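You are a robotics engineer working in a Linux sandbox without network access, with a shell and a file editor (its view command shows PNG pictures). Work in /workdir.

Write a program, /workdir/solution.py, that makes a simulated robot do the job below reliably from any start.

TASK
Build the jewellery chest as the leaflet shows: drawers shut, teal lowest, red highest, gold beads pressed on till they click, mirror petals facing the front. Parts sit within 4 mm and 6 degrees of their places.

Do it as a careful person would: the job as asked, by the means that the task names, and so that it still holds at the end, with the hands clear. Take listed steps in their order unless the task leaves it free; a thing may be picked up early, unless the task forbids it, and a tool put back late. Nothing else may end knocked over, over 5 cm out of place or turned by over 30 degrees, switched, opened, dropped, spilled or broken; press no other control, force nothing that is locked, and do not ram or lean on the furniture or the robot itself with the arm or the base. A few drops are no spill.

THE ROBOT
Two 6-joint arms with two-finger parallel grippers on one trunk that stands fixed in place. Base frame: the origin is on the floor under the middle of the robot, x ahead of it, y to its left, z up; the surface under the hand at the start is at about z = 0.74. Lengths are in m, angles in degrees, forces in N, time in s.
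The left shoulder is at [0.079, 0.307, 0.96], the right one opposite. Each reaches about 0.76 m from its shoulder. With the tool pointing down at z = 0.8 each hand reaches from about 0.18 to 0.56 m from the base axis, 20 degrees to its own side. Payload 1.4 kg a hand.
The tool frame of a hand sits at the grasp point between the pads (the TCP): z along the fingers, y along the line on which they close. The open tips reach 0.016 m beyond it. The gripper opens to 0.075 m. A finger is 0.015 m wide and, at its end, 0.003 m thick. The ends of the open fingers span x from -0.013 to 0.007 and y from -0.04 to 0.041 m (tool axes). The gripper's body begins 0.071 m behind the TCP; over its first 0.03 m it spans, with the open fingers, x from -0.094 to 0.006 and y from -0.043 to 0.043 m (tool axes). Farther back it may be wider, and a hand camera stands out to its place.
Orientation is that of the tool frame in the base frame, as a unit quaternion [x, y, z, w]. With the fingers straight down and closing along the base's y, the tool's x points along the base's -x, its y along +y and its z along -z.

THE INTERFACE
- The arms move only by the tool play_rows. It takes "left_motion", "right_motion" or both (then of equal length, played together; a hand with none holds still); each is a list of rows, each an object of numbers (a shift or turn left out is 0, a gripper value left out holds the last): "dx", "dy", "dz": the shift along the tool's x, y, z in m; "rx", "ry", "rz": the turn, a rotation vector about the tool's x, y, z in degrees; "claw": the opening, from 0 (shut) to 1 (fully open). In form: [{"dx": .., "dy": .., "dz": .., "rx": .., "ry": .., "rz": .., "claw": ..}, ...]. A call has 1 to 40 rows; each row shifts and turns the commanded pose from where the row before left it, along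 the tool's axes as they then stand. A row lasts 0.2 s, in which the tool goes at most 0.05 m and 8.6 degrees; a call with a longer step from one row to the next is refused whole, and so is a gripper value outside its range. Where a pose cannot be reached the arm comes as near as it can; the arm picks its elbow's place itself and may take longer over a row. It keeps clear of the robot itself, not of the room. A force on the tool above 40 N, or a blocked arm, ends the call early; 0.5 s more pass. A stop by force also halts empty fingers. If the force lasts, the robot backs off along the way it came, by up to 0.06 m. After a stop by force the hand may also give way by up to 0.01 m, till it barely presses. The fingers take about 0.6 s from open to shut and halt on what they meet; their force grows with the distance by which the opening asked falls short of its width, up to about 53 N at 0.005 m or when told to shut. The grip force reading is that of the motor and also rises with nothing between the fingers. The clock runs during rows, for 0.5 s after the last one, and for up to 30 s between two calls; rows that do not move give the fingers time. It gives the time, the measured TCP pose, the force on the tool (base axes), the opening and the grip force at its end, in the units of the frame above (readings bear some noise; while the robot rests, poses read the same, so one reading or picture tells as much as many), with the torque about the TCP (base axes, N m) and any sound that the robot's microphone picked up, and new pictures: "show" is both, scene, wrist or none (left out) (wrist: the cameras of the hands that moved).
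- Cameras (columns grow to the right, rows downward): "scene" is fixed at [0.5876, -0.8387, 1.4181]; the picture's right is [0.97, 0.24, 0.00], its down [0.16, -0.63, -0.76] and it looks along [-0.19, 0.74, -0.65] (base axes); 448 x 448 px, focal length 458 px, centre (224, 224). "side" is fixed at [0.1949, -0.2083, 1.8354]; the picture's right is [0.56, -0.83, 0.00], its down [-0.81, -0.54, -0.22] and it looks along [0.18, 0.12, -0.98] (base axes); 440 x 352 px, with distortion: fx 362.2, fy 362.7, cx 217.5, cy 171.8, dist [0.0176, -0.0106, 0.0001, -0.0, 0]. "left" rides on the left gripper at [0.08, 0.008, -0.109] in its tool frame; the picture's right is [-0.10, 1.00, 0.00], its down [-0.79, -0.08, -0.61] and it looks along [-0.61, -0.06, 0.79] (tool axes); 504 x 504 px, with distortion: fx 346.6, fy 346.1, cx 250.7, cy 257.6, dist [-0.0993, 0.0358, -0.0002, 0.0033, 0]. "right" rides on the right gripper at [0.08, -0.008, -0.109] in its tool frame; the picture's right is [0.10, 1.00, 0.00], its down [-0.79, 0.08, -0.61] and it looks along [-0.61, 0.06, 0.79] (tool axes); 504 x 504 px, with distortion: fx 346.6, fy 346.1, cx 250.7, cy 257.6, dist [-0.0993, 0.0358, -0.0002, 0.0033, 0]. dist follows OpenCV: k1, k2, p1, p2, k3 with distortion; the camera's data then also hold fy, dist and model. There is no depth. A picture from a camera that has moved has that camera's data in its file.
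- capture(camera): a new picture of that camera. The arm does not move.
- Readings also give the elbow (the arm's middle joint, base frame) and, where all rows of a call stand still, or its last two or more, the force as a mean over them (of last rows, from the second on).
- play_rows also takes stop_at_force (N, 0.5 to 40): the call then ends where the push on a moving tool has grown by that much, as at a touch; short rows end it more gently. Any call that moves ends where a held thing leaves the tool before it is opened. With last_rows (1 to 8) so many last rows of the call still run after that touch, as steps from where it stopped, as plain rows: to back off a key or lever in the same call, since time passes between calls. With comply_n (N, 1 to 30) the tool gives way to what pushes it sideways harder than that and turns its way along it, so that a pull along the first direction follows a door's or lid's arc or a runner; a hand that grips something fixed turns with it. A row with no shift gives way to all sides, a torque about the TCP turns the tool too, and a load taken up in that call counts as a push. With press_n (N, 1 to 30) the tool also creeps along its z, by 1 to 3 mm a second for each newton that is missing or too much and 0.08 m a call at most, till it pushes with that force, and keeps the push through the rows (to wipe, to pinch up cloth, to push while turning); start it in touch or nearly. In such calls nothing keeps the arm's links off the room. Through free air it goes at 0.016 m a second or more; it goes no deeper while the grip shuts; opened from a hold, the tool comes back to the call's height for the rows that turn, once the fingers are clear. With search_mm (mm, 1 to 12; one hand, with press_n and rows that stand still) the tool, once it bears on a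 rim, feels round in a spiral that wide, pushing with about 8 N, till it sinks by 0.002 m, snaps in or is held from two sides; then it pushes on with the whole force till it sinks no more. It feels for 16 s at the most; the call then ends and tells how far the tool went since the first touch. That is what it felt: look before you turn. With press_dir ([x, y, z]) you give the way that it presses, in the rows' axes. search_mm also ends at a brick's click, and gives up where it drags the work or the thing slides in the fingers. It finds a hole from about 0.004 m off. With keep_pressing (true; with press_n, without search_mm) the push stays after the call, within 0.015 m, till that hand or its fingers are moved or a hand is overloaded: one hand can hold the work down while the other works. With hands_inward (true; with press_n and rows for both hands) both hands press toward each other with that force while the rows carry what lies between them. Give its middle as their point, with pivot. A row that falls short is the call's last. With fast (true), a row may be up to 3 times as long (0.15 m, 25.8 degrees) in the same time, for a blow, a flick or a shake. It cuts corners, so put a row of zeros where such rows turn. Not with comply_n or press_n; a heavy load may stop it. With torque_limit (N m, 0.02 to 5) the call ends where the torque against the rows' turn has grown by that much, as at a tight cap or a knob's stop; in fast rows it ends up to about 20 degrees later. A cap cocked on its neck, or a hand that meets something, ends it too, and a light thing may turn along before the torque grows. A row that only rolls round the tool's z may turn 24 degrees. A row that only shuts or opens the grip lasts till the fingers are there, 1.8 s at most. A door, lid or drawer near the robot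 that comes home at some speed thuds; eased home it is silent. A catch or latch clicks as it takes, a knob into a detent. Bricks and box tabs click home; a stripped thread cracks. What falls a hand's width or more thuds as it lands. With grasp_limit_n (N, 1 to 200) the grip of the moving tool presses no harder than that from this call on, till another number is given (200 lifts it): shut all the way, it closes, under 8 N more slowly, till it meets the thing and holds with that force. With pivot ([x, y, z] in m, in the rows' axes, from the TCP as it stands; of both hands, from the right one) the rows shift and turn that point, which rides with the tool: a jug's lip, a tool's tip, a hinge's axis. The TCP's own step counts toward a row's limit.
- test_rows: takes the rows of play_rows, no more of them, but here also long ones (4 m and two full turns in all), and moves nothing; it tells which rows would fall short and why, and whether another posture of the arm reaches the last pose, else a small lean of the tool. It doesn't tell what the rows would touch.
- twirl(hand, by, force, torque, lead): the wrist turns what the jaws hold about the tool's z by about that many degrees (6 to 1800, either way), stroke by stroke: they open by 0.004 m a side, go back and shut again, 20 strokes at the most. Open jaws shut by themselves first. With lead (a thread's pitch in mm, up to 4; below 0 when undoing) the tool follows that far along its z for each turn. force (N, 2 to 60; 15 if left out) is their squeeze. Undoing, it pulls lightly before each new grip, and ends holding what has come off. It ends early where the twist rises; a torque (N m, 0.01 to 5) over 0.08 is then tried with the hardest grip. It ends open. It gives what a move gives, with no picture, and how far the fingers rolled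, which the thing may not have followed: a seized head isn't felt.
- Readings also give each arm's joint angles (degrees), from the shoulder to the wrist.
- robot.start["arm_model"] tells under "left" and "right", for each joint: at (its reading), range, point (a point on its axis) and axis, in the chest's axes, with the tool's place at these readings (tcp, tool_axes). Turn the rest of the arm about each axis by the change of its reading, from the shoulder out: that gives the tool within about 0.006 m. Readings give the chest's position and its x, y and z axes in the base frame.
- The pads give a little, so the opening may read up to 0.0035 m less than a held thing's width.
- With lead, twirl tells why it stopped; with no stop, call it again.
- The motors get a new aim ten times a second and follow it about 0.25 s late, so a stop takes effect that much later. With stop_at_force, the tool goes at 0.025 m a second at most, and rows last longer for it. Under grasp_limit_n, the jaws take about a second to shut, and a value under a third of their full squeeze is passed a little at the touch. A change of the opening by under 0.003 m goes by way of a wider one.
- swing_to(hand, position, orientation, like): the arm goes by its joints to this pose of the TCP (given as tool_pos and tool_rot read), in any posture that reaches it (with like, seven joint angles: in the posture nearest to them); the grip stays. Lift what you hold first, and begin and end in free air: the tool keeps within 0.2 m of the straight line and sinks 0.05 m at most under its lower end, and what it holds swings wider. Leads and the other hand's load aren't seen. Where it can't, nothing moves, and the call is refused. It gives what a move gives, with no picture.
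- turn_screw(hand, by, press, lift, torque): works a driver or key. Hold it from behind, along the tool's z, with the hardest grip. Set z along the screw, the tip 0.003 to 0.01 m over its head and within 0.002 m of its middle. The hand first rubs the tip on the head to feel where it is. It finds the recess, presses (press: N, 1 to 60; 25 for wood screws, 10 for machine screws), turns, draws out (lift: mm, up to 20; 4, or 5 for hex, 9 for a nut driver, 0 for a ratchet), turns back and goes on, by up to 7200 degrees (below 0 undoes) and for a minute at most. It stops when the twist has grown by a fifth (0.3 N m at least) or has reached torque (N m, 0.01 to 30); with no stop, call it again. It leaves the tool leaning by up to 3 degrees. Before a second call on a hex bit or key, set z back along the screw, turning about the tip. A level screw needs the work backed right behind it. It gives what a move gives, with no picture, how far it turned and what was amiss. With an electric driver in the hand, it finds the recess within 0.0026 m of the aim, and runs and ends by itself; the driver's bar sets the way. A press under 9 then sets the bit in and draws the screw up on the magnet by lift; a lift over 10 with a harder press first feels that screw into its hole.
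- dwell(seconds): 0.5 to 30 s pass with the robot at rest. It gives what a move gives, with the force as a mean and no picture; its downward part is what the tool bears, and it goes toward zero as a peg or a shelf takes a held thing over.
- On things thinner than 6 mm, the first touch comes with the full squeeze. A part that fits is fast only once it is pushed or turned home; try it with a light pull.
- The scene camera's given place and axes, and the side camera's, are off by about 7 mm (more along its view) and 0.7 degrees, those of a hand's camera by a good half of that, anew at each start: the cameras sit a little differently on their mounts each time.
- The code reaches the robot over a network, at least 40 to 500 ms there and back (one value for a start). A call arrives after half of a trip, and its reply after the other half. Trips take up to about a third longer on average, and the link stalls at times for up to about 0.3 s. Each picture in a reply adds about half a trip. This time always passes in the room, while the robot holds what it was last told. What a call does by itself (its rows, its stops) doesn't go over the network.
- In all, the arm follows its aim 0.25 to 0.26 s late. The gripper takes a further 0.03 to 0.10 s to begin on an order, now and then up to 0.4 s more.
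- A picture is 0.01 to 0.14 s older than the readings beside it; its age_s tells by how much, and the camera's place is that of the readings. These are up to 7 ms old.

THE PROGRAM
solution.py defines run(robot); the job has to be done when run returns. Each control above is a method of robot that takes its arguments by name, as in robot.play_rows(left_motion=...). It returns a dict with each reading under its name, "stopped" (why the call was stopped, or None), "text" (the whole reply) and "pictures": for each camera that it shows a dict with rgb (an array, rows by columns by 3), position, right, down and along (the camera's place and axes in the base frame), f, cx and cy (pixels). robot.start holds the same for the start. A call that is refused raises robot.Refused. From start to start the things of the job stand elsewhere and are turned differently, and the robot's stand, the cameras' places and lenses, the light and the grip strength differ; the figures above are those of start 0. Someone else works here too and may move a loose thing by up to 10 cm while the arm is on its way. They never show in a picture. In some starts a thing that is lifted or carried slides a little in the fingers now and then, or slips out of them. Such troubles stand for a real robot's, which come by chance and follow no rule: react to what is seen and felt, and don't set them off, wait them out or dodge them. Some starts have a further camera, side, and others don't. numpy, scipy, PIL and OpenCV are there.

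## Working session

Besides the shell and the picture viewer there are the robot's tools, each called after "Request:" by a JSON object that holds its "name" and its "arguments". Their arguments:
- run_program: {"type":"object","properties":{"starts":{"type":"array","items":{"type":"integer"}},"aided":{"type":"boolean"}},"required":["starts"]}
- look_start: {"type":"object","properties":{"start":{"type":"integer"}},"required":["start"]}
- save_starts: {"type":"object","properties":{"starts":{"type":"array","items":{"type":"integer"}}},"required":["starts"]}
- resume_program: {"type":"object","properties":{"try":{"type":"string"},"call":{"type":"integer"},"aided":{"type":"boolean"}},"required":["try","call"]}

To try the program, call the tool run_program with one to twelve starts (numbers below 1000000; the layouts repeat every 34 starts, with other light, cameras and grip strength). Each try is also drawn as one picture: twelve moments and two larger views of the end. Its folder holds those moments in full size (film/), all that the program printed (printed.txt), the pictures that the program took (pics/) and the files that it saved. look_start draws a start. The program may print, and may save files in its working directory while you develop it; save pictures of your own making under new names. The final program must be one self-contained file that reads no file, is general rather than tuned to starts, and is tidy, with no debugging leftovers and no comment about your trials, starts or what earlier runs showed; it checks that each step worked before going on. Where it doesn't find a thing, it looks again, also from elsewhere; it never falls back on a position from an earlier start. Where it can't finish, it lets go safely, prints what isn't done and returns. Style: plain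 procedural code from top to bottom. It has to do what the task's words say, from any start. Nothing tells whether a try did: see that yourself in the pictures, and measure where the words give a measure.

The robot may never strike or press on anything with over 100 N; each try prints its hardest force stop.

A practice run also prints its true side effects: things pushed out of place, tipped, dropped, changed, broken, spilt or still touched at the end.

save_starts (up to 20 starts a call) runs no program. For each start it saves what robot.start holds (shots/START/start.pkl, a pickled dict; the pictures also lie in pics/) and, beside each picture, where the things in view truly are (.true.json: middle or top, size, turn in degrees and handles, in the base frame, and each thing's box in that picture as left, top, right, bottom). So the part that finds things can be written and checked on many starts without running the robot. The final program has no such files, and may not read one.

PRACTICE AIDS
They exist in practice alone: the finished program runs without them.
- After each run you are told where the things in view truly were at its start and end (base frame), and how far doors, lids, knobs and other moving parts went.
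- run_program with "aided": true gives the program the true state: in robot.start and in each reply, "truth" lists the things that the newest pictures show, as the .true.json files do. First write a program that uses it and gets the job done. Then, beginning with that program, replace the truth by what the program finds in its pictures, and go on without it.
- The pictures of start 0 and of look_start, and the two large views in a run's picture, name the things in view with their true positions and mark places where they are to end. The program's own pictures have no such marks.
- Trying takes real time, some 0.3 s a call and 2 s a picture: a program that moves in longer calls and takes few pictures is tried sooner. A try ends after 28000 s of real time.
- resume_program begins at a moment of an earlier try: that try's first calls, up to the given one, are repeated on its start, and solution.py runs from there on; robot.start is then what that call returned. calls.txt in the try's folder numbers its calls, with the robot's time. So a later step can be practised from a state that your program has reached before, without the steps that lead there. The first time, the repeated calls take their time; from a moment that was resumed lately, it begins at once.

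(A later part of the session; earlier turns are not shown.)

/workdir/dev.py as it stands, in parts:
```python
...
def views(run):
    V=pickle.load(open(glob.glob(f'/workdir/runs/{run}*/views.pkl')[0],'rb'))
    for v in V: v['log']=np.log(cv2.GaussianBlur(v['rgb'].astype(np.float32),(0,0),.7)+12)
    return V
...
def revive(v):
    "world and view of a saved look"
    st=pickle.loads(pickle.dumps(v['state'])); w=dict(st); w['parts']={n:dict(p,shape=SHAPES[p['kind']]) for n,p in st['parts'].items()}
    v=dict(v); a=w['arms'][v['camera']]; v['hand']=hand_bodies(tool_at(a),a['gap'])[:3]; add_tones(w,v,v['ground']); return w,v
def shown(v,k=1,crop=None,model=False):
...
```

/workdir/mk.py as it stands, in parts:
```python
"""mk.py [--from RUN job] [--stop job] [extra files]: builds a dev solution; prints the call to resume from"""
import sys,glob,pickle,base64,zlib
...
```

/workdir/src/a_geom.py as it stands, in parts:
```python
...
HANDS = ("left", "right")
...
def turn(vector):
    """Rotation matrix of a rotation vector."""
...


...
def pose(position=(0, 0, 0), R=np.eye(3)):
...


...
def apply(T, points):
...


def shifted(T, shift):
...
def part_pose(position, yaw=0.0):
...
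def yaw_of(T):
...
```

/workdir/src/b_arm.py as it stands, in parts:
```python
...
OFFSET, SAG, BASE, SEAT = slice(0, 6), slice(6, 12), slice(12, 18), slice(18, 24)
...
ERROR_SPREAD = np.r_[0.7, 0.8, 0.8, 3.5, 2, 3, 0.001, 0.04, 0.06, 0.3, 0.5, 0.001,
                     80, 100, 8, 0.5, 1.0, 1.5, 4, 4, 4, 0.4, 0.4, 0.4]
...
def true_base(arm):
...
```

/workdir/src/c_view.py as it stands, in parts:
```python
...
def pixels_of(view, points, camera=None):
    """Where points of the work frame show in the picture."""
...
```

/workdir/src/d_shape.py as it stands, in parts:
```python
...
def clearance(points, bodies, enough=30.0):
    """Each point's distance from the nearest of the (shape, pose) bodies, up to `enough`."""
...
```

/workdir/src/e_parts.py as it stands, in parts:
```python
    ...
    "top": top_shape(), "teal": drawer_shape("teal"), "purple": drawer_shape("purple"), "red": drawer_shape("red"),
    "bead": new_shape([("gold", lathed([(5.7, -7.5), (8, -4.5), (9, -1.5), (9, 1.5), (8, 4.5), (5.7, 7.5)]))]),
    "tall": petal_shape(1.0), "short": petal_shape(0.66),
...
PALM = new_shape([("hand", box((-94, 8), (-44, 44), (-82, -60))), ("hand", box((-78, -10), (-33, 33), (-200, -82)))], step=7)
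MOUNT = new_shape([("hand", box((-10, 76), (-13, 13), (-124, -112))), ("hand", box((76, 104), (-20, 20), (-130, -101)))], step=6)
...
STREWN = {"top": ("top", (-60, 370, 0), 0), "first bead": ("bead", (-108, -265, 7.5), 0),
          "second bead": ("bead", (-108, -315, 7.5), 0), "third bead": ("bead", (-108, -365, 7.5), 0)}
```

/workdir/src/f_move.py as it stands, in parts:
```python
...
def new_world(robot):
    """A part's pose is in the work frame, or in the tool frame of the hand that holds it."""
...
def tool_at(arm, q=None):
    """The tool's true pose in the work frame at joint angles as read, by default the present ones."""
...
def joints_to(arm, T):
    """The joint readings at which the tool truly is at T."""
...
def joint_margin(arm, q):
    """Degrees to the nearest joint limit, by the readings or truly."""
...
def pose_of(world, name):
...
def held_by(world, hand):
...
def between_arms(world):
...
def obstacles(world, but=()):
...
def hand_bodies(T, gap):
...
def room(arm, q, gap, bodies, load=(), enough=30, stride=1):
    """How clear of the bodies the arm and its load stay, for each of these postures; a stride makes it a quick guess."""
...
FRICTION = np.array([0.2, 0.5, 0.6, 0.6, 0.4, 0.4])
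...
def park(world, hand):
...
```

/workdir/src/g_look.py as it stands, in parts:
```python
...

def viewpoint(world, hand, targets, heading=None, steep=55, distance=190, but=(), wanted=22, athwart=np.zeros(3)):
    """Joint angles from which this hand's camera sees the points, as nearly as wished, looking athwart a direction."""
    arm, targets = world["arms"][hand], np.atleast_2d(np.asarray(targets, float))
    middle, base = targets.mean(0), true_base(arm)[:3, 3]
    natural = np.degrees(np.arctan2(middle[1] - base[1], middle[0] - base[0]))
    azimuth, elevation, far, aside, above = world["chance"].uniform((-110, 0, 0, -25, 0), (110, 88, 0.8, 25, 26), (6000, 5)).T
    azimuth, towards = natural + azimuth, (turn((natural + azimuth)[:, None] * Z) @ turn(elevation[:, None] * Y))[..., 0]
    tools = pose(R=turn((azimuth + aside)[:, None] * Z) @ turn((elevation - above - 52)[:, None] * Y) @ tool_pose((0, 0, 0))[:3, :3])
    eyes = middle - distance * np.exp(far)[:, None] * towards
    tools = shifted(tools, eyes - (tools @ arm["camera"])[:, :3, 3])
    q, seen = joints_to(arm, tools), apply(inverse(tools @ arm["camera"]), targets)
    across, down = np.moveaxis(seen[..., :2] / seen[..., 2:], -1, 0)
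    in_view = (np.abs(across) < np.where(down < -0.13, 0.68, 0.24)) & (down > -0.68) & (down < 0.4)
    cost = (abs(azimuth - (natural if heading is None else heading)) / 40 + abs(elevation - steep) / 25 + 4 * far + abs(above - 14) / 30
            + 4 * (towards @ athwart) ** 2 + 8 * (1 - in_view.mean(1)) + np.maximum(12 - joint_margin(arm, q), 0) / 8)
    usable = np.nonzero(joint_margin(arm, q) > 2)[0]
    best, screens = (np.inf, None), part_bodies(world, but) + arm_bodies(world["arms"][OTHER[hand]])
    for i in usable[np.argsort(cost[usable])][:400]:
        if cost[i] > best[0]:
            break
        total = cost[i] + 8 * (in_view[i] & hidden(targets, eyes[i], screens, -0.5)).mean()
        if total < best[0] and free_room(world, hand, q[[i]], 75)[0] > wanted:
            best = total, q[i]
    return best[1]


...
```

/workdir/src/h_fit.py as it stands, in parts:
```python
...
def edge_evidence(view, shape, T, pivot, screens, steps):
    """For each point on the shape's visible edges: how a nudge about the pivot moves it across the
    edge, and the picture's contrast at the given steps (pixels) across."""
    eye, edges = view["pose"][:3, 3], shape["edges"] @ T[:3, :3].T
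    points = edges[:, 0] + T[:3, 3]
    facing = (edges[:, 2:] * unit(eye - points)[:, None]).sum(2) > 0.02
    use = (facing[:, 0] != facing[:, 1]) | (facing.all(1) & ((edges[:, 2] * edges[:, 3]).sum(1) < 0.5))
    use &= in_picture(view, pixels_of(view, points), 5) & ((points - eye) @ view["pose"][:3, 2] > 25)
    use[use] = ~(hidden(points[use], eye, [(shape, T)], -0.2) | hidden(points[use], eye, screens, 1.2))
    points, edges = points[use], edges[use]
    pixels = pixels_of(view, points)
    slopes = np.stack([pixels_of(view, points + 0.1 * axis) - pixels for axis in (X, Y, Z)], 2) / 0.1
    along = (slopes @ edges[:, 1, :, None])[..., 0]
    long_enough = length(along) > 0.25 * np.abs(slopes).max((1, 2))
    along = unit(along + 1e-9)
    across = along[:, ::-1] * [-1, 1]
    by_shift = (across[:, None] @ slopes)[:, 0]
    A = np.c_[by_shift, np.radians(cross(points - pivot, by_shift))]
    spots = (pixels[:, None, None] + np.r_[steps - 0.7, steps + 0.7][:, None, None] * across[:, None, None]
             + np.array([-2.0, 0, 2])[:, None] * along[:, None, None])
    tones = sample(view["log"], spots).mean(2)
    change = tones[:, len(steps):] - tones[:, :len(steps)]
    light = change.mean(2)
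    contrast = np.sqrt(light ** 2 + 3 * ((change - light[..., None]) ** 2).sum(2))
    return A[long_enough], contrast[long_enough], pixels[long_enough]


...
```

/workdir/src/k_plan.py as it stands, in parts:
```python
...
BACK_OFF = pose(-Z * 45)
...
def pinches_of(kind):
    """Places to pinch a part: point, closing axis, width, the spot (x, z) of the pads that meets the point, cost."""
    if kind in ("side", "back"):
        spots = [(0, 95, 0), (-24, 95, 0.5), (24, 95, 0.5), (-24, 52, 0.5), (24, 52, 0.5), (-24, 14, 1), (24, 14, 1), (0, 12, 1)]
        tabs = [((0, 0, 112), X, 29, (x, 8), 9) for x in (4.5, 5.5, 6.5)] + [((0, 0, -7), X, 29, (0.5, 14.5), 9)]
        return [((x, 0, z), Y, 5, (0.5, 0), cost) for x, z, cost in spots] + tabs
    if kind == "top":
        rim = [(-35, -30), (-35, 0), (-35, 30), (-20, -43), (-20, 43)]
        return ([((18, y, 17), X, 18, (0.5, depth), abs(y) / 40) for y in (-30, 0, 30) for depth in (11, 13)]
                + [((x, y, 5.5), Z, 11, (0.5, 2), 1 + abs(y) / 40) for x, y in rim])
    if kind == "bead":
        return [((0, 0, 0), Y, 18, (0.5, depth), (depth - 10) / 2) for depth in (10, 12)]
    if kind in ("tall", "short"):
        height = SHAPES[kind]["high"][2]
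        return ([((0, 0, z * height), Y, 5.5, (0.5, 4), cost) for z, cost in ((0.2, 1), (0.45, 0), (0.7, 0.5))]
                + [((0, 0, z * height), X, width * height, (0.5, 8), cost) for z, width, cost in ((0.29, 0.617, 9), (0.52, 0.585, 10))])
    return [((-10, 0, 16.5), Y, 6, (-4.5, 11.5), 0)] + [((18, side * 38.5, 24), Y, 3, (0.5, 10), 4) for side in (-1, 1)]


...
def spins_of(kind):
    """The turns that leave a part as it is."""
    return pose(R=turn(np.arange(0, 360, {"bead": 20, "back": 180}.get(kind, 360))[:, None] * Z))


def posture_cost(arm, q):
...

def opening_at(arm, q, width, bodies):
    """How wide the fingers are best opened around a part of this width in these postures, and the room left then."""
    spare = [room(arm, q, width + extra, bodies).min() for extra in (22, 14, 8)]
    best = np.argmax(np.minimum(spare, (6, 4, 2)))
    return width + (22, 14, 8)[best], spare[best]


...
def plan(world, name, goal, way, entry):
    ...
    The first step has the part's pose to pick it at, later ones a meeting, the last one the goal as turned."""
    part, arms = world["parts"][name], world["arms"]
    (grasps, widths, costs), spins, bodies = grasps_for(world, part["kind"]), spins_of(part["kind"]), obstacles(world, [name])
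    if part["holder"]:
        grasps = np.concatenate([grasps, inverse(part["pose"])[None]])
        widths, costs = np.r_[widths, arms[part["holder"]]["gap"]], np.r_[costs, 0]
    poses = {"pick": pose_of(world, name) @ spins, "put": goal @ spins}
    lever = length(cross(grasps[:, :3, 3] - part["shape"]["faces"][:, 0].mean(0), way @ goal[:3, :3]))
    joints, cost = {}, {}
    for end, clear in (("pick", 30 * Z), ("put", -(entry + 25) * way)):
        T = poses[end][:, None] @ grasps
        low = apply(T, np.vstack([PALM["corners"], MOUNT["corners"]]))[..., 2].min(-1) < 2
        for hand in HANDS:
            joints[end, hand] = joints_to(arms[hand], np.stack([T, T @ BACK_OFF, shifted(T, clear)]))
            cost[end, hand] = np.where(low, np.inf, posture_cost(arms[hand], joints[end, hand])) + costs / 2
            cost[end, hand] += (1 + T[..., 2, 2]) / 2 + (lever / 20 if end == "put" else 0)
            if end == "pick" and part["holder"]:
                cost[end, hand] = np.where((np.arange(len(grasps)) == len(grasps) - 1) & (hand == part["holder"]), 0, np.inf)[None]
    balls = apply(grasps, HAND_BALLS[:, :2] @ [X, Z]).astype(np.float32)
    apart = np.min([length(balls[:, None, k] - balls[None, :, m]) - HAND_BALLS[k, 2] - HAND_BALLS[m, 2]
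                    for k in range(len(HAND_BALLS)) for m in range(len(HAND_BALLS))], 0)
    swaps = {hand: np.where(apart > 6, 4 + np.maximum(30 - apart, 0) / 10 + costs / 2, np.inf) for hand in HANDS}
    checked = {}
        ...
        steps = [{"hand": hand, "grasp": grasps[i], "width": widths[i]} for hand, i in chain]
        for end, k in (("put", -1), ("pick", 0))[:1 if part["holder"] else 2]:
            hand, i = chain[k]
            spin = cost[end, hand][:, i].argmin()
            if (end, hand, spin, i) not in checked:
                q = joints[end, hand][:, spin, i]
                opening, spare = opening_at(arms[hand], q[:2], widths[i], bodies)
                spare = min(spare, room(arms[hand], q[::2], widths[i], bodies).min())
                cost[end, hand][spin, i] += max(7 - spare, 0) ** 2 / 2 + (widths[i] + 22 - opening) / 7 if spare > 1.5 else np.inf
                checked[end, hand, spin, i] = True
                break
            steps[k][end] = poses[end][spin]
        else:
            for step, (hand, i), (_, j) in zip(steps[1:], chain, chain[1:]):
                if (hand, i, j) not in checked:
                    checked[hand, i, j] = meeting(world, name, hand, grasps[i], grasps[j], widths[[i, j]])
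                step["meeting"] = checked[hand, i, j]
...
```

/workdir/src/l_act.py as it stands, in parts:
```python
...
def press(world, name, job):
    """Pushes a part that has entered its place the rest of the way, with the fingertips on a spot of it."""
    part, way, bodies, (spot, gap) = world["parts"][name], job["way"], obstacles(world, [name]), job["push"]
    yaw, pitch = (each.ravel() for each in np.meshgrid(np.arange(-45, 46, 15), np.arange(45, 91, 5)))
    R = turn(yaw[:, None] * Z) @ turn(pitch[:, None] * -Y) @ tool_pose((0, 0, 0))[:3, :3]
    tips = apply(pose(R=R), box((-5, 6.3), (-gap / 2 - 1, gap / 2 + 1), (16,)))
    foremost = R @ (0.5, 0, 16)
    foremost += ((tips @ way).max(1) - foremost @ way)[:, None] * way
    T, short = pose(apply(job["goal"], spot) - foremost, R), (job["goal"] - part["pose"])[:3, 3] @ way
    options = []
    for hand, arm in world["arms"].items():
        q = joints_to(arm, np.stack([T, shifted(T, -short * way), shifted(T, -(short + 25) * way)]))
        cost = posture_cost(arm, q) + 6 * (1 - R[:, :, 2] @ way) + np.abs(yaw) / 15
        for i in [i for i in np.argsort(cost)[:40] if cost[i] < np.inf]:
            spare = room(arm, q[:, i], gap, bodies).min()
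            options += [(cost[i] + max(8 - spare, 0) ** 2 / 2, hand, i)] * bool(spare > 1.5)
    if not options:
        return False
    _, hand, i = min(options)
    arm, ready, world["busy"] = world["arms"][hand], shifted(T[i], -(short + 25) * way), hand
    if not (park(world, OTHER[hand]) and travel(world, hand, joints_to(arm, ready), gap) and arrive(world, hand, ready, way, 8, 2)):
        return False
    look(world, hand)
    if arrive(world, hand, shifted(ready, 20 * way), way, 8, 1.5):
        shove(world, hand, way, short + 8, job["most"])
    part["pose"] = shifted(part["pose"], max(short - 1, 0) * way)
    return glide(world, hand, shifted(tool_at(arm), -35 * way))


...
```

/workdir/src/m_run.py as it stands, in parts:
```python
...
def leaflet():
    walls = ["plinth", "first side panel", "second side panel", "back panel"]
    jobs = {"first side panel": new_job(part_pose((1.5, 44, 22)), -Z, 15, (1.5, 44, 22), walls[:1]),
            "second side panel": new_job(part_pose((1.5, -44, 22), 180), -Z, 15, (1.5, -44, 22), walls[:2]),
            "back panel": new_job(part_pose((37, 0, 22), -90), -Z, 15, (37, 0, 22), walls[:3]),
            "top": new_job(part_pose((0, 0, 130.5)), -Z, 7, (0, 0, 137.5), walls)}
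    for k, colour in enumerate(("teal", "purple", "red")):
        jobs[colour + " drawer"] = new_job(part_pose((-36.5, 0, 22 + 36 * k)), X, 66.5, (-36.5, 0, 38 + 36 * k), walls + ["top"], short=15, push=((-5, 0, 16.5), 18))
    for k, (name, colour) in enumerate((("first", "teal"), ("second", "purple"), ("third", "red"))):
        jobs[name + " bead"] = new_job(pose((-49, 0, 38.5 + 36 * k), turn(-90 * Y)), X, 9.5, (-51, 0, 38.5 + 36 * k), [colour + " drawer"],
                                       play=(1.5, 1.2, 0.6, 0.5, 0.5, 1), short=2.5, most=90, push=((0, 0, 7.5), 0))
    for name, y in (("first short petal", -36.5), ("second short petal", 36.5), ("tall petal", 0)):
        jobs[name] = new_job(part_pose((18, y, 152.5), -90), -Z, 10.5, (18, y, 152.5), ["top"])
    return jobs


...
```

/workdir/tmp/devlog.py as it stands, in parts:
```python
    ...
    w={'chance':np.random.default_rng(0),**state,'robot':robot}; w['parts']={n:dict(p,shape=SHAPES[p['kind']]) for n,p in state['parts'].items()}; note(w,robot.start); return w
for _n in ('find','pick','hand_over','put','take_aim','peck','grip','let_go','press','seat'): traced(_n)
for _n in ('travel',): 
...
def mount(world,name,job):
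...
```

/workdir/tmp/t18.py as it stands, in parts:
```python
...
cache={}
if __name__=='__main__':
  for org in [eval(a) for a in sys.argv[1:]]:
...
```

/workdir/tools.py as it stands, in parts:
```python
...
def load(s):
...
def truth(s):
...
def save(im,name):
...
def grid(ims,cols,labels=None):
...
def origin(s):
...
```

View /workdir/tmp/a.png

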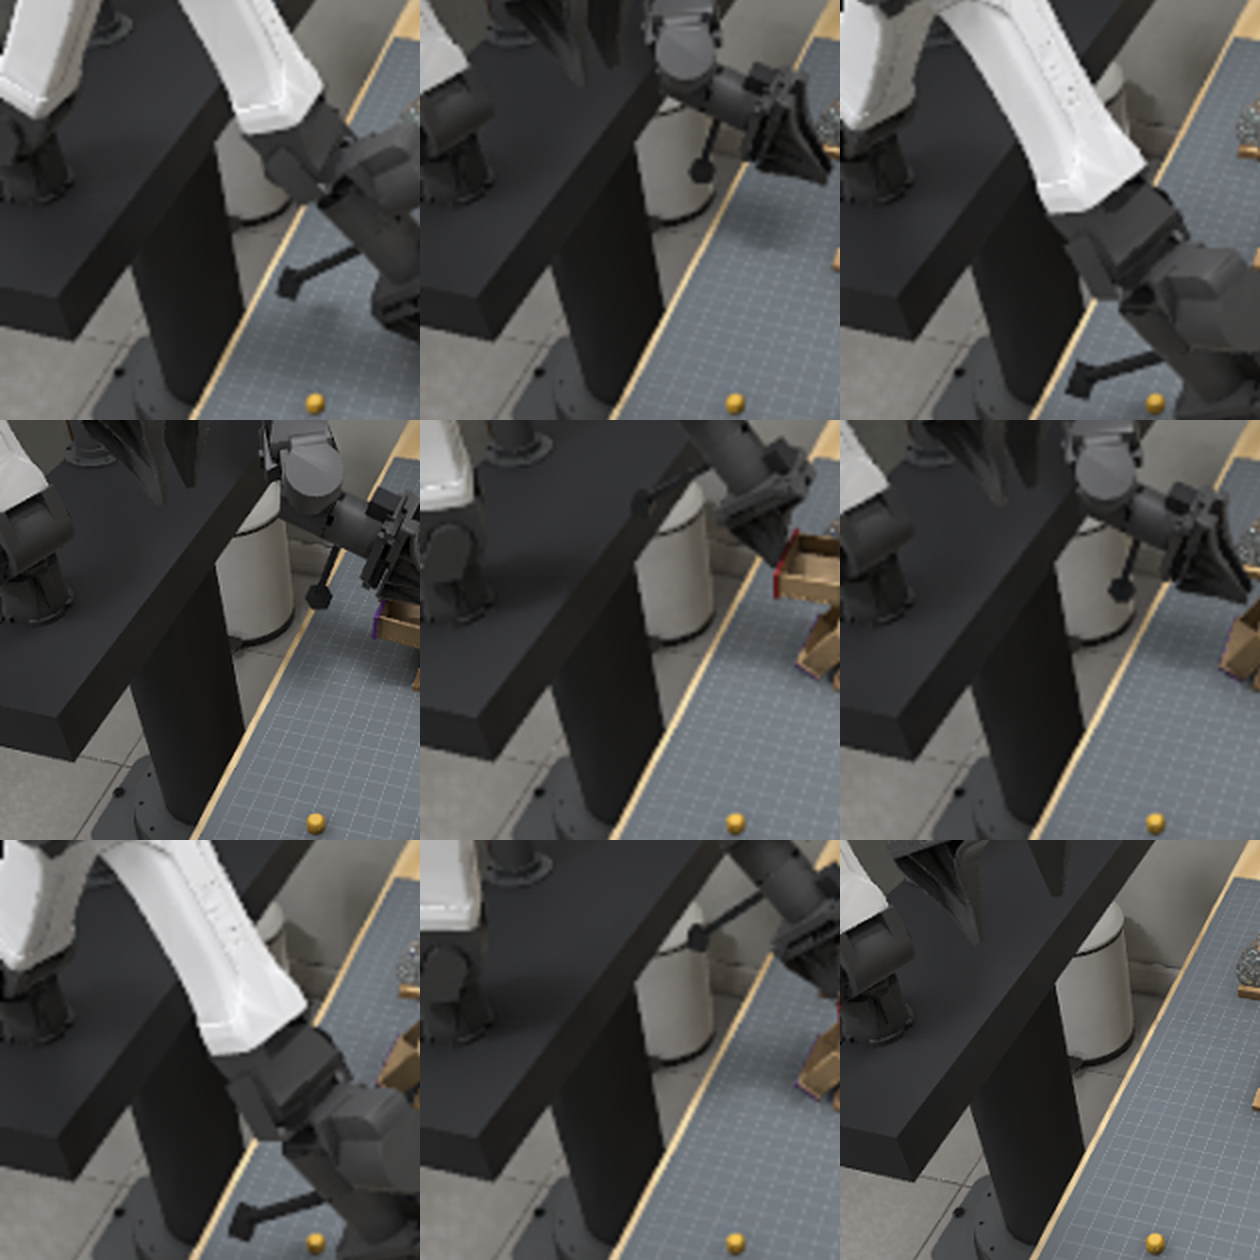

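```bash
cd /workdir; cat > tmp/t21.py <<'E'
exec(open('/workdir/dev.py').read())
V=views('024')
ims=[]
for i in (1,2,3,4):
    w,v=revive(V[i]); c=pixels_of(v,pose_of(w,'first bead')[:3,3]); c=np.clip(c,80,424).astype(int)
    ims.append(shown(V[i],3,crop=(c[0]-80,c[1]-80,c[0]+80,c[1]+80),model=True))
save(grid(ims,2),'a.png')
E
python tmp/t21.py
```

```text
(no output)
```

View /workdir/tmp/a.png

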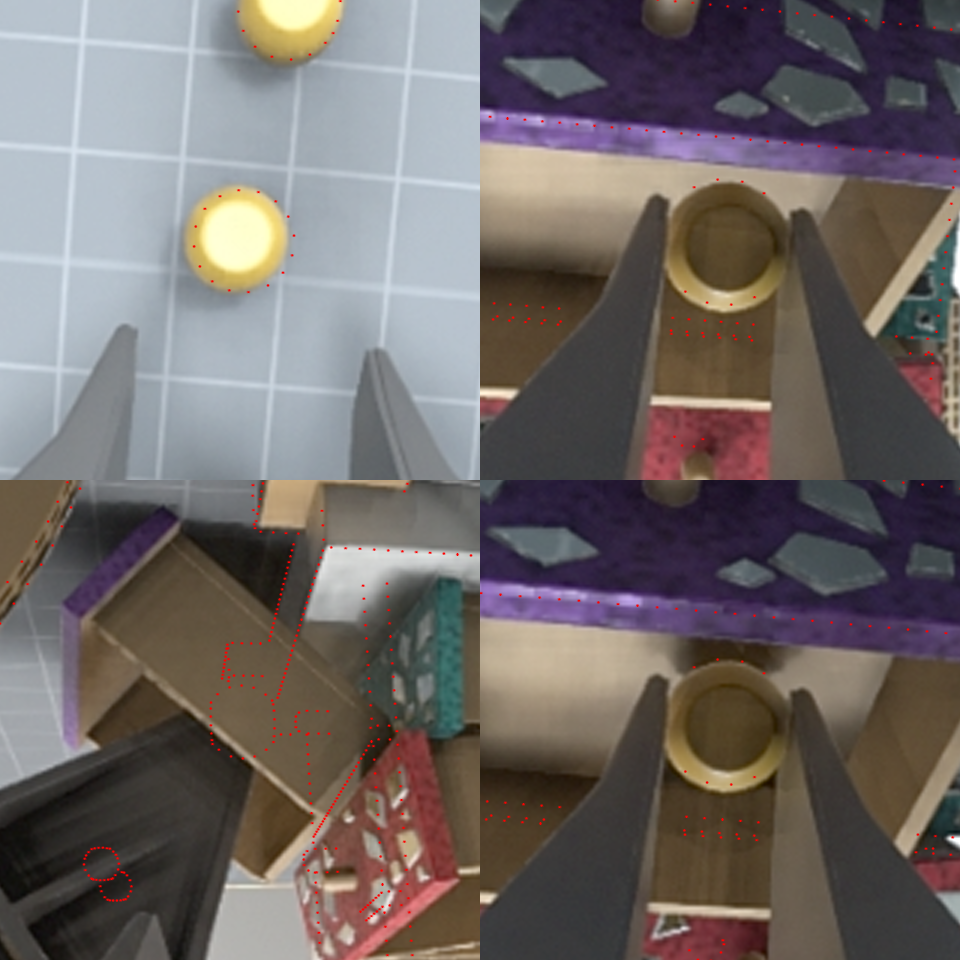

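```bash
cd /workdir; python - <<'E'
p='src/e_parts.py'; s=open(p).read()
s=s.replace('(8, 4.5), (5.7, 7.5)]))]),','(8, 4.5), (5.7, 7.5)]))], step=1.2),')
open(p,'w').write(s)
p='src/h_fit.py'; s=open(p).read()
s=s.replace('.sum(1) < 0.5))','.sum(1) < 0.65))')
open(p,'w').write(s)
E
cat > tmp/blind.py <<'E'
"blind kinematic run: python blind.py start... [-v] [-f job]"
exec(open('/workdir/dev.py').read())
import time
FRICTION[:]=0
args=sys.argv[1:]; VERB='-v' in args
FROM=args[args.index('-f')+1] if '-f' in args else None
ROWS=[0]; EXPECT=[0]; NOTES=[]; LOOKS=[0]
def play(world,hand,aims,claw=None,**o):
    a=world['arms'][hand]; a['aim']=np.array(aims[-1]); a['q']=a['aim']-a['bias']; ROWS[0]+=len(aims)+3
    if claw is not None: a['gap']=max(claw,EXPECT[0]) if claw==0 else claw
    return True
def resync(w,h): pass
def look(world,hand): LOOKS[0]+=1; return {'placed':True,'camera':hand,'hand':[]}
def refit(world,view,name,doubt,T=None): return world['parts'][name]['pose'] if T is None else T
def see_held(*a,**k): return True
def anchor(*a): return True
def shove(world,hand,way,distance,most):
    a=world['arms'][hand]; held=held_by(world,hand)
    d=min(distance,(JOB['goal']-pose_of(world,held[0]))[:3,3]@way-(2.5 if 'bead' in held[0] else 0)) if held else distance-3
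    play(world,hand,[joints_to(a,shifted(tool_at(a),d*way))+a['bias']]); return d
_grip=grip
def grip(world,name,step,opening):
    EXPECT[0]=step['width']-.5
    try: return _grip(world,name,step,opening)
    finally: EXPECT[0]=0
CPU={}
def wrap(n,bad=lambda r:r is None or r is False):
    f=globals()[n]
    def g(*a,**k):
        t=time.process_time(); r=f(*a,**k); CPU[n]=CPU.get(n,0)+time.process_time()-t
        if bad(r): NOTES.append(n+' FAILED')
        if n=='plan' and r: NOTES.append(' '.join('%s%s'%(s['hand'][0],s['grasp'][:3,3].round().astype(int).tolist()) for s in r).replace(', ',' ')+' %.0fs'%(time.process_time()-t))
        return r
    globals()[n]=g
for n in ('travel','viewpoint','plan','press','pick','hand_over','put','seat','arrive'): wrap(n)
def blind_world(s,seed=0):
    class R: start=load(s)
    w=new_world(R); org=origin(s); rng=np.random.default_rng(s+seed); w['reply']={'text':''}
    for a in w['arms'].values(): a['board']=pose(org); a['stray']=False; a['error'][OFFSET]=rng.normal(size=6)*ERROR_SPREAD[OFFSET]
    beads=[n for n in STREWN if 'bead' in n]; tb=[]
    for t in truth(s):
        c=np.array(t['centre'])*1000-org
        if 'chest top' in t['name']: w['parts']['top']['pose']=part_pose(c*(1,1,0),t['yaw']+90)
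        if 'bead' in t['name']: tb.append(c)
    for n,c in zip(beads,sorted(tb,key=lambda c:-c[1])): w['parts'][n]['pose']=part_pose((c[0],c[1],7.5))
    for p in w['parts'].values(): p['known']=True
    return w,org
TRIES=1; cache={}
if __name__=='__main__':
  for s in [int(a) for a in args if a.isdigit()]:
    w,org=blind_world(s); w.update(cache); CPU.clear(); ROWS[0]=LOOKS[0]=0; out=[]; on=FROM is None
    for h in HANDS: park(w,h)
    for name,JOB in leaflet().items():
        on=on or name.startswith(FROM); NOTES.clear()
        ok=mount(w,name,JOB) if on else True
        if VERB and on or not ok or any('FAILED' in n for n in NOTES): out.append('   %-18s %s %s'%(name,'ok' if ok else 'NOT DONE',' | '.join(NOTES)))
        w['parts'][name].update(pose=JOB['goal'],holder=None)
        if not ok:
            for h in HANDS: a=w['arms'][h]; a['q']=a['aim']=np.array([20 if h=='left' else -20,-15,0,75,0,0.])
    print(s,org.round(),between_arms(w).round(),'robot %.0fs looks %d cpu'%(ROWS[0]*.2,LOOKS[0]),{k:int(CPU[k]) for k in ('travel','viewpoint','plan')}); print('\n'.join(out),flush=True)
    cache={k:v for k,v in w.items() if 'grasps' in k}
E
python - <<'E'
import sys; sys.path.insert(0,'/workdir')
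from tools import *
print([t for t in truth(0) if 'top' in t['name']])
E
export OMP_NUM_THREADS=1 OPENBLAS_NUM_THREADS=1; (timeout 560 python tmp/blind.py 0 -v > tmp/b1.txt 2>&1 &  timeout 560 python tmp/blind.py 12 -v > tmp/b2.txt 2>&1; wait); cat tmp/b1.txt tmp/b2.txt
```

```text
[{'name': 'marble chest top', 'centre': [0.409, 0.253, 0.759], 'size': [0.11, 0.094, 0.022], 'yaw': -28.0, 'tilt': 0, 'foot_top_z': [0.748, 0.77], 'box': [44, 129, 154, 248]}]
0 [ 503. -150.  748.] [-443.  150.  212.] robot 1086s looks 99 cpu {'travel': 49, 'viewpoint': 37, 'plan': 38}
   first side panel   ok r[0 0 95] 2s
   second side panel  ok l[-24 0 95] r[24 0 95] 1s
   back panel         ok r[0 0 95] l[-24 0 14] r[0 0 95] 4s
   top                ok l[18 3 30] r[-19 44 6] l[-37 1 6] 2s
   teal drawer        ok r[22 38 33] l[-22 0 19] 2s
   purple drawer      ok r[-21 0 22] 1s
   red drawer         ok r[-20 0 23] 1s
   first bead         NOT DONE plan FAILED
   second bead        ok r[5 0 11] 9s
   third bead         ok r[-3 0 12] 11s
   first short petal  ok r[0 -4 31] 1s
   second short petal ok r[0 -4 31] 1s
   tall petal         ok l[-2 0 51] r[3 0 11] l[-4 0 50] 2s
12 [553. 100. 748.] [-493. -100.  212.] robot 631s looks 67 cpu {'travel': 25, 'viewpoint': 22, 'plan': 54}
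   first side panel   ok l[0 0 95] 1s
   second side panel  ok l[-24 0 95] r[24 0 95] 1s
   back panel         ok l[24 0 95] r[-24 0 52] l[0 1 122] 2s
   top                ok l[18 0 28] r[-37 0 6] 1s
   teal drawer        ok r[-21 0 21] 1s
   purple drawer      ok r[-21 0 22] 1s
   red drawer         ok r[-21 0 22] 1s
   first bead         NOT DONE plan FAILED
   second bead        NOT DONE plan FAILED
   third bead         NOT DONE plan FAILED
   first short petal  NOT DONE plan FAILED
   second short petal ok l[0 -4 31] 1s
   tall petal         NOT DONE plan FAILED
```

```bash
cd /workdir; cat > tmp/t24.py <<'E'
import sys; A=sys.argv[1:]; sys.argv=['x']; __name__='x'
exec(open('/workdir/tmp/blind.py').read())
J=leaflet()
for s in map(int,A):
    w,org=blind_world(s)
    for a in w['arms'].values(): a['error'][OFFSET]=0
    for n in list(J)[:7]: w['parts'][n]['pose']=J[n]['goal']
    print('start',s,org,between_arms(w).round())
    th=np.arange(-70,71,10); G=pose(R=turn(th[:,None]*Y)@np.diag([-1.,1,-1]))@pose((-.5,0,-11))
    for n in ('first bead','second bead','third bead'):
        B=obstacles(w,[n]); goal=shifted(J[n]['goal'],-2.5*X)
        for h,a in w['arms'].items():
            def table(P,clear,spins):
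                T=(P@pose(R=turn(spins[:,None]*Z)))[:,None]@G
                q=joints_to(a,np.stack([T,T@BACK_OFF,shifted(T,clear)])); m=joint_margin(a,q).min(0); r=np.full(m.shape,-9.)
                ok=m>1.5
                if ok.any(): r[ok]=np.minimum(room(a,q[:2,ok],26,B).min(0),room(a,q[2,ok],18,B))
                return m,r
            out=[]
            for P,c,sp in ((w['parts'][n]['pose'],30*Z,np.arange(0,360,20)),(goal,-32*X,np.arange(0,360,10))):
                m,r=table(P,c,sp); sc=np.minimum(r,m); b=sc.argmax(0)
                out.append(' '.join('%2d'%sc[b[k],k] if sc[b[k],k]>0 else ' .' for k in range(len(th))))
            print(' ',n[:6],h[0],'pick',out[0],'| put',out[1])
        w['parts'][n]['pose']=J[n]['goal']
E
export OMP_NUM_THREADS=1 OPENBLAS_NUM_THREADS=1; (timeout 560 python tmp/t24.py 0 1 4 > tmp/b1.txt 2>&1 &  timeout 560 python tmp/t24.py 12 10 24 > tmp/b2.txt 2>&1; wait); cat tmp/b1.txt tmp/b2.txt
```

```text
start 0 [ 503. -150.  748.] [-443.  150.  212.]
  first  l pick  .  .  .  .  .  .  .  .  .  .  .  .  .  .  . | put  1  1  1  .  .  .  .  .  .  .  2  2  .  .  .
  first  r pick  .  .  .  .  0  0  1  2  1  0  0  0  .  .  . | put  .  .  .  .  .  .  .  .  .  .  3  2  0  .  .
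  second l pick  .  .  .  .  .  .  .  .  .  .  .  .  .  .  . | put  2  2  2  2  .  .  .  .  4  3  3  2  .  .  .
  second r pick  0  .  .  .  0  0  1  2  1  0  0  0  .  .  . | put  .  .  .  .  .  .  .  .  .  3  3  2  1  .  .
  third  l pick  .  .  .  .  .  .  .  .  .  .  .  .  .  .  . | put  2  2  2  2  2  .  .  .  4  3  2  1  .  .  .
  third  r pick  .  .  .  .  0  0  1  2  1  0  0  0  .  .  . | put  .  .  .  .  .  .  .  .  4  3  3  1  .  .  .
start 1 [ 453. -100.  748.] [-393.  100.  212.]
  first  l pick  .  .  .  .  .  .  .  .  .  .  .  .  .  .  . | put  1  1  .  .  .  .  .  .  .  .  2  2  .  .  .
  first  r pick  .  .  .  .  0  0  1  2  1  0  0  0  .  .  . | put  .  .  .  .  .  .  .  .  .  .  3  2  0  .  .
  second l pick  .  .  .  .  .  .  .  .  .  .  .  .  .  .  . | put  2  2  2  .  .  .  .  .  .  3  3  2  .  .  .
  second r pick  .  .  .  .  0  0  1  2  1  0  0  0  .  .  . | put  .  .  .  .  .  .  .  .  .  3  3  2  .  .  .
  third  l pick  .  .  .  .  .  .  .  .  .  .  .  .  .  .  . | put  2  2  2  .  .  .  .  .  .  3  2  1  .  .  .
  third  r pick  .  .  .  .  0  0  1  2  1  0  0  0  .  .  . | put  .  .  .  .  .  .  .  .  2  3  3  1  .  .  .
start 4 [ 553. -150.  748.] [-493.  150.  212.]
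  first  l pick  .  .  .  .  .  .  .  .  .  .  .  .  .  .  . | put  .  1  0  .  .  .  .  .  .  .  2  2  .  .  .
  first  r pick  .  .  .  .  0  0  1  2  1  0  0  0  .  .  . | put  .  .  .  .  .  .  .  .  .  .  3  2  0  .  .
  second l pick  .  .  .  .  .  .  .  .  .  .  .  .  .  .  . | put  2  2  2  2  2  3  4  5  4  3  3  2  .  .  .
  second r pick  .  .  .  .  0  0  1  2  1  0  0  0  .  .  . | put  .  .  .  .  .  .  .  .  .  3  3  2  1  .  .
  third  l pick  .  .  .  .  .  .  .  .  .  .  .  .  .  .  . | put  2  2  2  2  2  3  4  5  4  3  2  1  .  .  .
  third  r pick  0  .  .  .  0  0  1  2  1  0  0  0  .  .  . | put  .  .  .  .  2  .  .  .  4  3  3  1  .  .  .
start 12 [553. 100. 748.] [-493. -100.  212.]
  first  l pick  0  .  .  .  0  .  .  .  .  .  .  .  .  .  . | put  .  .  .  .  .  .  .  .  .  .  3  2  0  .  .
  first  r pick  .  .  .  .  0  0  1  2  1  0  0  0  .  .  . | put  1  0  0  .  .  .  .  .  .  .  2  2  0  .  .
  second l pick  0  .  .  .  .  .  .  .  .  .  .  .  .  .  . | put  .  .  .  .  .  .  .  .  4  3  3  2  .  .  .
  second r pick  .  .  .  .  0  0  1  2  1  0  0  0  .  .  . | put  2  2  2  2  2  3  4  5  4  3  3  2  2  .  .
  third  l pick  .  .  .  .  .  .  .  .  .  .  .  .  .  .  . | put  2  .  2  .  .  .  .  .  4  3  3  1  .  .  .
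  third  r pick  .  .  .  .  0  0  1  2  1  0  0  0  .  .  . | put  2  2  2  2  2  3  4  5  4  3  2  1  .  .  .
start 10 [553.   0. 748.] [-493.    0.  212.]
  first  l pick  .  .  .  .  .  .  .  .  .  .  .  .  .  .  . | put  .  .  .  .  .  .  .  .  .  .  3  2  .  .  .
  first  r pick  .  .  .  .  0  0  1  2  1  0  0  0  .  .  . | put  .  0  .  .  .  .  .  .  .  .  3  2  0  .  .
  second l pick  .  .  .  .  .  .  .  .  .  .  .  .  .  .  . | put  .  1  2  2  2  3  .  1  4  3  3  2  .  .  .
  second r pick  .  .  .  .  0  0  1  2  1  0  0  0  .  .  . | put  2  2  2  2  2  3  .  1  4  3  3  2  2  .  .
  third  l pick  .  .  .  .  .  .  .  .  .  .  .  .  .  .  . | put  2  2  2  2  2  3  2  5  4  3  3  1  .  .  .
  third  r pick  .  .  .  .  0  0  1  2  1  0  0  0  .  .  . | put  2  2  2  2  2  3  2  5  4  3  3  1  .  .  .
start 24 [503.  50. 748.] [-443.  -50.  212.]
  first  l pick  .  .  .  .  .  .  .  .  .  .  .  .  .  .  . | put  .  .  .  .  .  .  .  .  .  .  3  2  .  .  .
  first  r pick  .  .  .  .  0  0  1  2  1  0  0  0  .  .  . | put  1  0  0  .  .  .  .  .  .  .  2  2  0  .  .
  second l pick  .  .  .  .  .  .  .  .  .  .  .  .  .  .  . | put  .  .  1  .  .  .  .  .  .  3  3  2  .  .  .
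  second r pick  .  .  .  .  0  0  1  2  1  0  0  0  .  .  . | put  2  2  2  2  .  .  .  .  2  3  3  2  1  .  .
  third  l pick  .  .  .  .  .  .  .  .  .  .  .  .  .  .  . | put  .  2  1  .  .  .  .  .  4  3  3  1  .  .  .
  third  r pick  .  .  .  .  0  0  1  2  1  0  0  0  .  .  . | put  2  2  2  2  .  .  .  .  4  3  2  1  .  .  .
```

```bash
cd /workdir; cat > tmp/t25.py <<'E'
import sys; sys.argv=['x']; __name__='x'
exec(open('/workdir/tmp/blind.py').read())
D={}
for s in range(40):
    w,org=blind_world(s); D.setdefault(tuple((np.round(between_arms(w)/5)*5).astype(int).tolist()),[]).append(s)
    if s in(0,34,1,35): print(s,org,w['parts']['top']['pose'][:2,3],yaw_of(w['parts']['top']['pose']),[true_base(a)[:3,3].round() for a in w['arms'].values()])
for k in sorted(D): print(k,D[k])
E
python tmp/t25.py
```

```text
0 [ 503. -150.  748.] [-94. 403.] 62.0 [array([-443.,  450.,  212.]), array([-443., -150.,  212.])]
1 [ 453. -100.  748.] [-81. 359.] 70.0 [array([-393.,  400.,  212.]), array([-393., -200.,  212.])]
34 [ 503. -150.  748.] [-94. 403.] 62.0 [array([-443.,  450.,  212.]), array([-443., -150.,  212.])]
35 [ 453. -100.  748.] [-81. 359.] 70.0 [array([-393.,  400.,  212.]), array([-393., -200.,  212.])]
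(-495, -100, 210) [12]
(-495, 0, 210) [10]
(-495, 50, 210) [23]
(-495, 150, 210) [4, 28, 38]
(-445, -50, 210) [24]
(-445, 0, 210) [17, 18, 22, 25]
(-445, 50, 210) [7, 8, 13, 14, 16, 21, 26, 29]
(-445, 100, 210) [2, 3, 5, 15, 20, 36, 37, 39]
(-445, 150, 210) [0, 9, 11, 34]
(-395, 100, 210) [1, 27, 30, 32, 33, 35]
(-395, 150, 210) [6, 19, 31]
```

```bash
cd /workdir; python - <<'E'
p='src/k_plan.py'; s=open(p).read()
s=s.replace('''        return [((0, 0, 0), Y, 18, (0.5, depth), (depth - 10) / 2) for depth in (10, 12)]''','''        return [((0, 0, 0), Y, 18, (x, 11.7), abs(x - 0.5) / 3) for x in (-2.2, 0.5, 3.3)]''')
s=s.replace('''{"bead": 20, "back": 180}''','''{"bead": 15, "back": 180}''')
s=s.replace('''        low = apply(T, np.vstack([PALM["corners"], MOUNT["corners"]]))[..., 2].min(-1) < 2
''','''        outline = np.array([np.vstack([apply(P, shape["corners"]) for shape, P in hand_bodies(np.eye(4), width + 8)]) for width in widths])
        guessed[end] = crowding(clearance(apply(T, outline), bodies, 8).min(-1))
''')
s=s.replace('''np.where(low, np.inf, posture_cost(arms[hand], joints[end, hand])) + costs / 2''','''guessed[end] + posture_cost(arms[hand], joints[end, hand]) + costs / 2''')
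s=s.replace("    joints, cost = {}, {}\n","    joints, cost, guessed = {}, {}, {}\n")
s=s.replace('''+= max(7 - spare, 0) ** 2 / 2 + (widths[i] + 22 - opening) / 7 if spare > 1.5 else np.inf''','''+= max(crowding(spare) - guessed[end][spin, i], 0) + (widths[i] + 22 - opening) / 7''')
s=s.replace('''def opening_at''','''def crowding(spare):
    """The cost of having so little room."""
    return np.where(spare > 1.5, np.maximum(7 - spare, 0) ** 2 / 2, np.inf)


def opening_at''')
s=s.replace('''    best = np.argmax(np.minimum(spare, (6, 4, 2)))''','''    best = np.argmax(np.minimum(spare, (6, 4.5, 3)) + (0.2, 0.1, 0))''')
open(p,'w').write(s)
p='src/l_act.py'; s=open(p).read()
s=s.replace('''            spare = room(arm, q[:, i], gap, bodies).min()
            options += [(cost[i] + max(8 - spare, 0) ** 2 / 2, hand, i)] * bool(spare > 1.5)
    if not options:
        return False
    _, hand, i = min(options)
''','''            options.append((cost[i] + crowding(room(arm, q[:, i], gap, bodies).min()), hand, i))
    cost, hand, i = min(options, default=(np.inf, None, None))
    if cost == np.inf:
        return False
''')
open(p,'w').write(s)
p='src/m_run.py'; s=open(p).read()
s=s.replace('short=2.5, most=90','short=1, most=90')
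open(p,'w').write(s)
E
sed -i "s/-(2.5 if 'bead'/-(1 if 'bead'/" tmp/blind.py
export OMP_NUM_THREADS=1 OPENBLAS_NUM_THREADS=1; (timeout 560 python tmp/blind.py 0 1 4 -v -f "first bead" > tmp/b1.txt 2>&1 &  timeout 560 python tmp/blind.py 12 10 24 -v -f "first bead" > tmp/b2.txt 2>&1; wait); cat tmp/b1.txt tmp/b2.txt
```

```text
0 [ 503. -150.  748.] [-443.  150.  212.] robot 404s looks 40 cpu {'travel': 15, 'viewpoint': 24, 'plan': 11}
   first bead         ok r[-6 0 10] 3s
   second bead        ok r[2 0 12] 2s
   third bead         ok r[1 0 12] 3s
   first short petal  ok r[0 -4 31] 1s
   second short petal ok r[0 -4 31] 1s
   tall petal         ok l[-1 0 52] r[4 0 13] l[-4 0 50] 1s
1 [ 453. -100.  748.] [-393.  100.  212.] robot 421s looks 39 cpu {'travel': 18, 'viewpoint': 29, 'plan': 12}
   first bead         ok r[-6 0 10] 3s | viewpoint FAILED
   second bead        ok r[2 0 12] 3s
   third bead         ok r[1 0 12] 3s
   first short petal  ok r[0 0 24] 1s
   second short petal ok r[0 -4 31] 1s
   tall petal         ok r[0 0 52] l[-4 0 13] r[2 0 51] 2s
4 [ 553. -150.  748.] [-493.  150.  212.] robot 298s looks 31 cpu {'travel': 11, 'viewpoint': 20, 'plan': 11}
   first bead         ok r[-5 0 11] 3s
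   second bead        ok r[-1 0 12] 3s
   third bead         ok r[0 0 12] 3s
   first short petal  ok r[0 -4 31] 1s
   second short petal ok r[0 -4 31] 1s
   tall petal         NOT DONE plan FAILED
12 [553. 100. 748.] [-493. -100.  212.] robot 228s looks 25 cpu {'travel': 9, 'viewpoint': 20, 'plan': 11}
   first bead         ok r[6 0 10] 3s | viewpoint FAILED
   second bead        ok r[-1 0 12] 3s
   third bead         ok r[0 0 12] 3s
   first short petal  NOT DONE plan FAILED
   second short petal ok l[0 -4 31] 1s
   tall petal         NOT DONE plan FAILED
10 [553.   0. 748.] [-493.    0.  212.] robot 287s looks 29 cpu {'travel': 10, 'viewpoint': 21, 'plan': 12}
   first bead         ok r[-6 0 10] 3s | viewpoint FAILED
   second bead        ok r[0 0 12] 3s
   third bead         ok r[0 0 12] 4s
   first short petal  NOT DONE plan FAILED
   second short petal NOT DONE plan FAILED
   tall petal         ok l[-3 0 51] r[3 0 11] l[-4 0 50] 2s
24 [503.  50. 748.] [-443.  -50.  212.] robot 321s looks 35 cpu {'travel': 16, 'viewpoint': 30, 'plan': 15}
   first bead         ok r[6 0 10] 3s | viewpoint FAILED
   second bead        ok r[-1 0 12] 5s
   third bead         ok r[0 0 12] 7s
   first short petal  ok l[-2 0 24] 1s
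   second short petal ok l[-2 0 24] 1s
   tall petal         ok l[-2 0 34] 1s
```

```bash
cd /workdir; sed -i 's/^TRIES=1$/TRIES=2/' tmp/devlog.py; python mk.py
```

```text
(no output)
```

Request:
{"name": "run_program", "arguments": {"starts": [0]}}

```text
start 0: the program ran to its end; ended at 352 s after 130 calls; force stops 0; side effects: chest back is still touched; picture: runs/025_start0/film.png
truly, at the start (base frame, m): chest side panel middle [0.53, -0.018, 0.816], turned 0.0 degrees; chest side panel middle [0.53, 0.04, 0.816], turned 0.0 degrees; chest back panel middle [0.53, 0.101, 0.816], turned 0.0 degrees; marble chest top middle [0.409, 0.253, 0.759], turned -28.0 degrees; teal chest drawer middle [0.403, -0.315, 0.765], turned -90.0 degrees; purple chest drawer middle [0.533, -0.315, 0.765], turned -90.0 degrees; red chest drawer middle [0.533, -0.445, 0.765], turned -90.0 degrees; tall crest petal middle [0.391, -0.016, 0.791], turned 0.0 degrees; short crest petal middle [0.39, 0.042, 0.779], turned 0.0 degrees; short crest petal middle [0.39, 0.1, 0.779], turned 0.0 degrees; gold drawer bead middle [0.395, -0.415, 0.755], turned -90.0 degrees; gold drawer bead middle [0.389, -0.456, 0.755], turned -72.0 degrees; gold drawer bead middle [0.395, -0.515, 0.755], turned -90.0 degrees; grey project board middle [0.455, -0.15, 0.753], turned -90.0 degrees; marble chest plinth middle [0.503, -0.15, 0.759], turned -90.0 degrees
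truly, at the end (base frame, m): chest side panel middle [0.505, -0.11, 0.82], turned -1.0 degrees; chest side panel middle [0.505, -0.19, 0.82], turned 179.0 degrees; chest back panel middle [0.274, -0.372, 1.059], turned -22.0 degrees; marble chest top middle [0.409, 0.253, 0.759], turned -28.0 degrees; teal chest drawer middle [0.403, -0.315, 0.765], turned -90.0 degrees; purple chest drawer middle [0.533, -0.315, 0.765], turned -90.0 degrees; red chest drawer middle [0.533, -0.445, 0.765], turned -90.0 degrees; tall crest petal middle [0.391, -0.016, 0.791], turned 0.0 degrees; short crest petal middle [0.39, 0.042, 0.779], turned 0.0 degrees; short crest petal middle [0.39, 0.1, 0.779], turned 0.0 degrees; gold drawer bead middle [0.395, -0.415, 0.755], turned -90.0 degrees; gold drawer bead middle [0.389, -0.456, 0.755], turned -72.0 degrees; gold drawer bead middle [0.395, -0.515, 0.755], turned -90.0 degrees
Not done: back panel
```

```bash
cd /workdir; cat runs/025*/printed.txt; W=120 ./lg 025 . 400 | grep '=====\|inspect\|False\|!!\|FAILED\|tip\|plan\|UNPL'
```

```text
Not done: back panel
61 ===== first side panel
68 plan first side panel 1.6s [('right', 0, 0, 95, 0.5, 0.0, -0.9, 5)]
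  126 stroke r [0.4 -0.3 -8.4 0 -0.1 -0.1]  tip [0.5 -0.2 -8.4]
 134 inspect True [0.9 -0.3 -1 0.2 -0.5 0]
134 ===== second side panel
145 plan second side panel 0.6s [('left', -24, 0, 95, 0.7, 0.0, -0.7, 5), ('right', 24, 0, 95, -1.0, 0.0, -0.3, 5)]
 186 look#19 r UNPLACED None
 218 look#20 r UNPLACED None
  228 look#22 r UNPLACED None
  240 stroke r [0.4 -0.6 -3.2 0.3 -0.8 -0.4]  tip [1.9 -0.2 -2.8]
  242 stroke r [0.6 -1.3 -2.3 0.5 -1.2 -0.7]  tip [3 -0.7 -1.7]
  245 stroke r [-1.1 0 -3.3 0.4 -0.9 -0.8]  tip [0.7 0.4 -2.9]
  247 stroke r [-1.5 -1.1 -3.8 0.3 -1.2 -0.7]  tip [0.9 -0.8 -3.3]
  250 stroke r [-2.3 -0.3 -5.7 0.1 -0.7 -0.4]  tip [-1 -0.3 -5.4]
 258 look#23 r UNPLACED None
 258 inspect True [0.5 0.1 0.5 0.1 -1.6 -0.6]
258 ===== back panel
271 plan back panel 2.1s [('right', 0, 0, 95, -0.9, 0.0, -0.5, 5), ('left', -24, 0, 14, 0.0, 0.0, 1.0, 5), ('right', 0, 
315 < hand_over False 
315 plan back panel 1.4s [('right', 2, 0, 98, -0.9, 0.0, -0.5, 4), ('left', -24, 0, 14, 0.0, 0.0, 1.0, 5), ('right', 0, 
338 < hand_over False 
```

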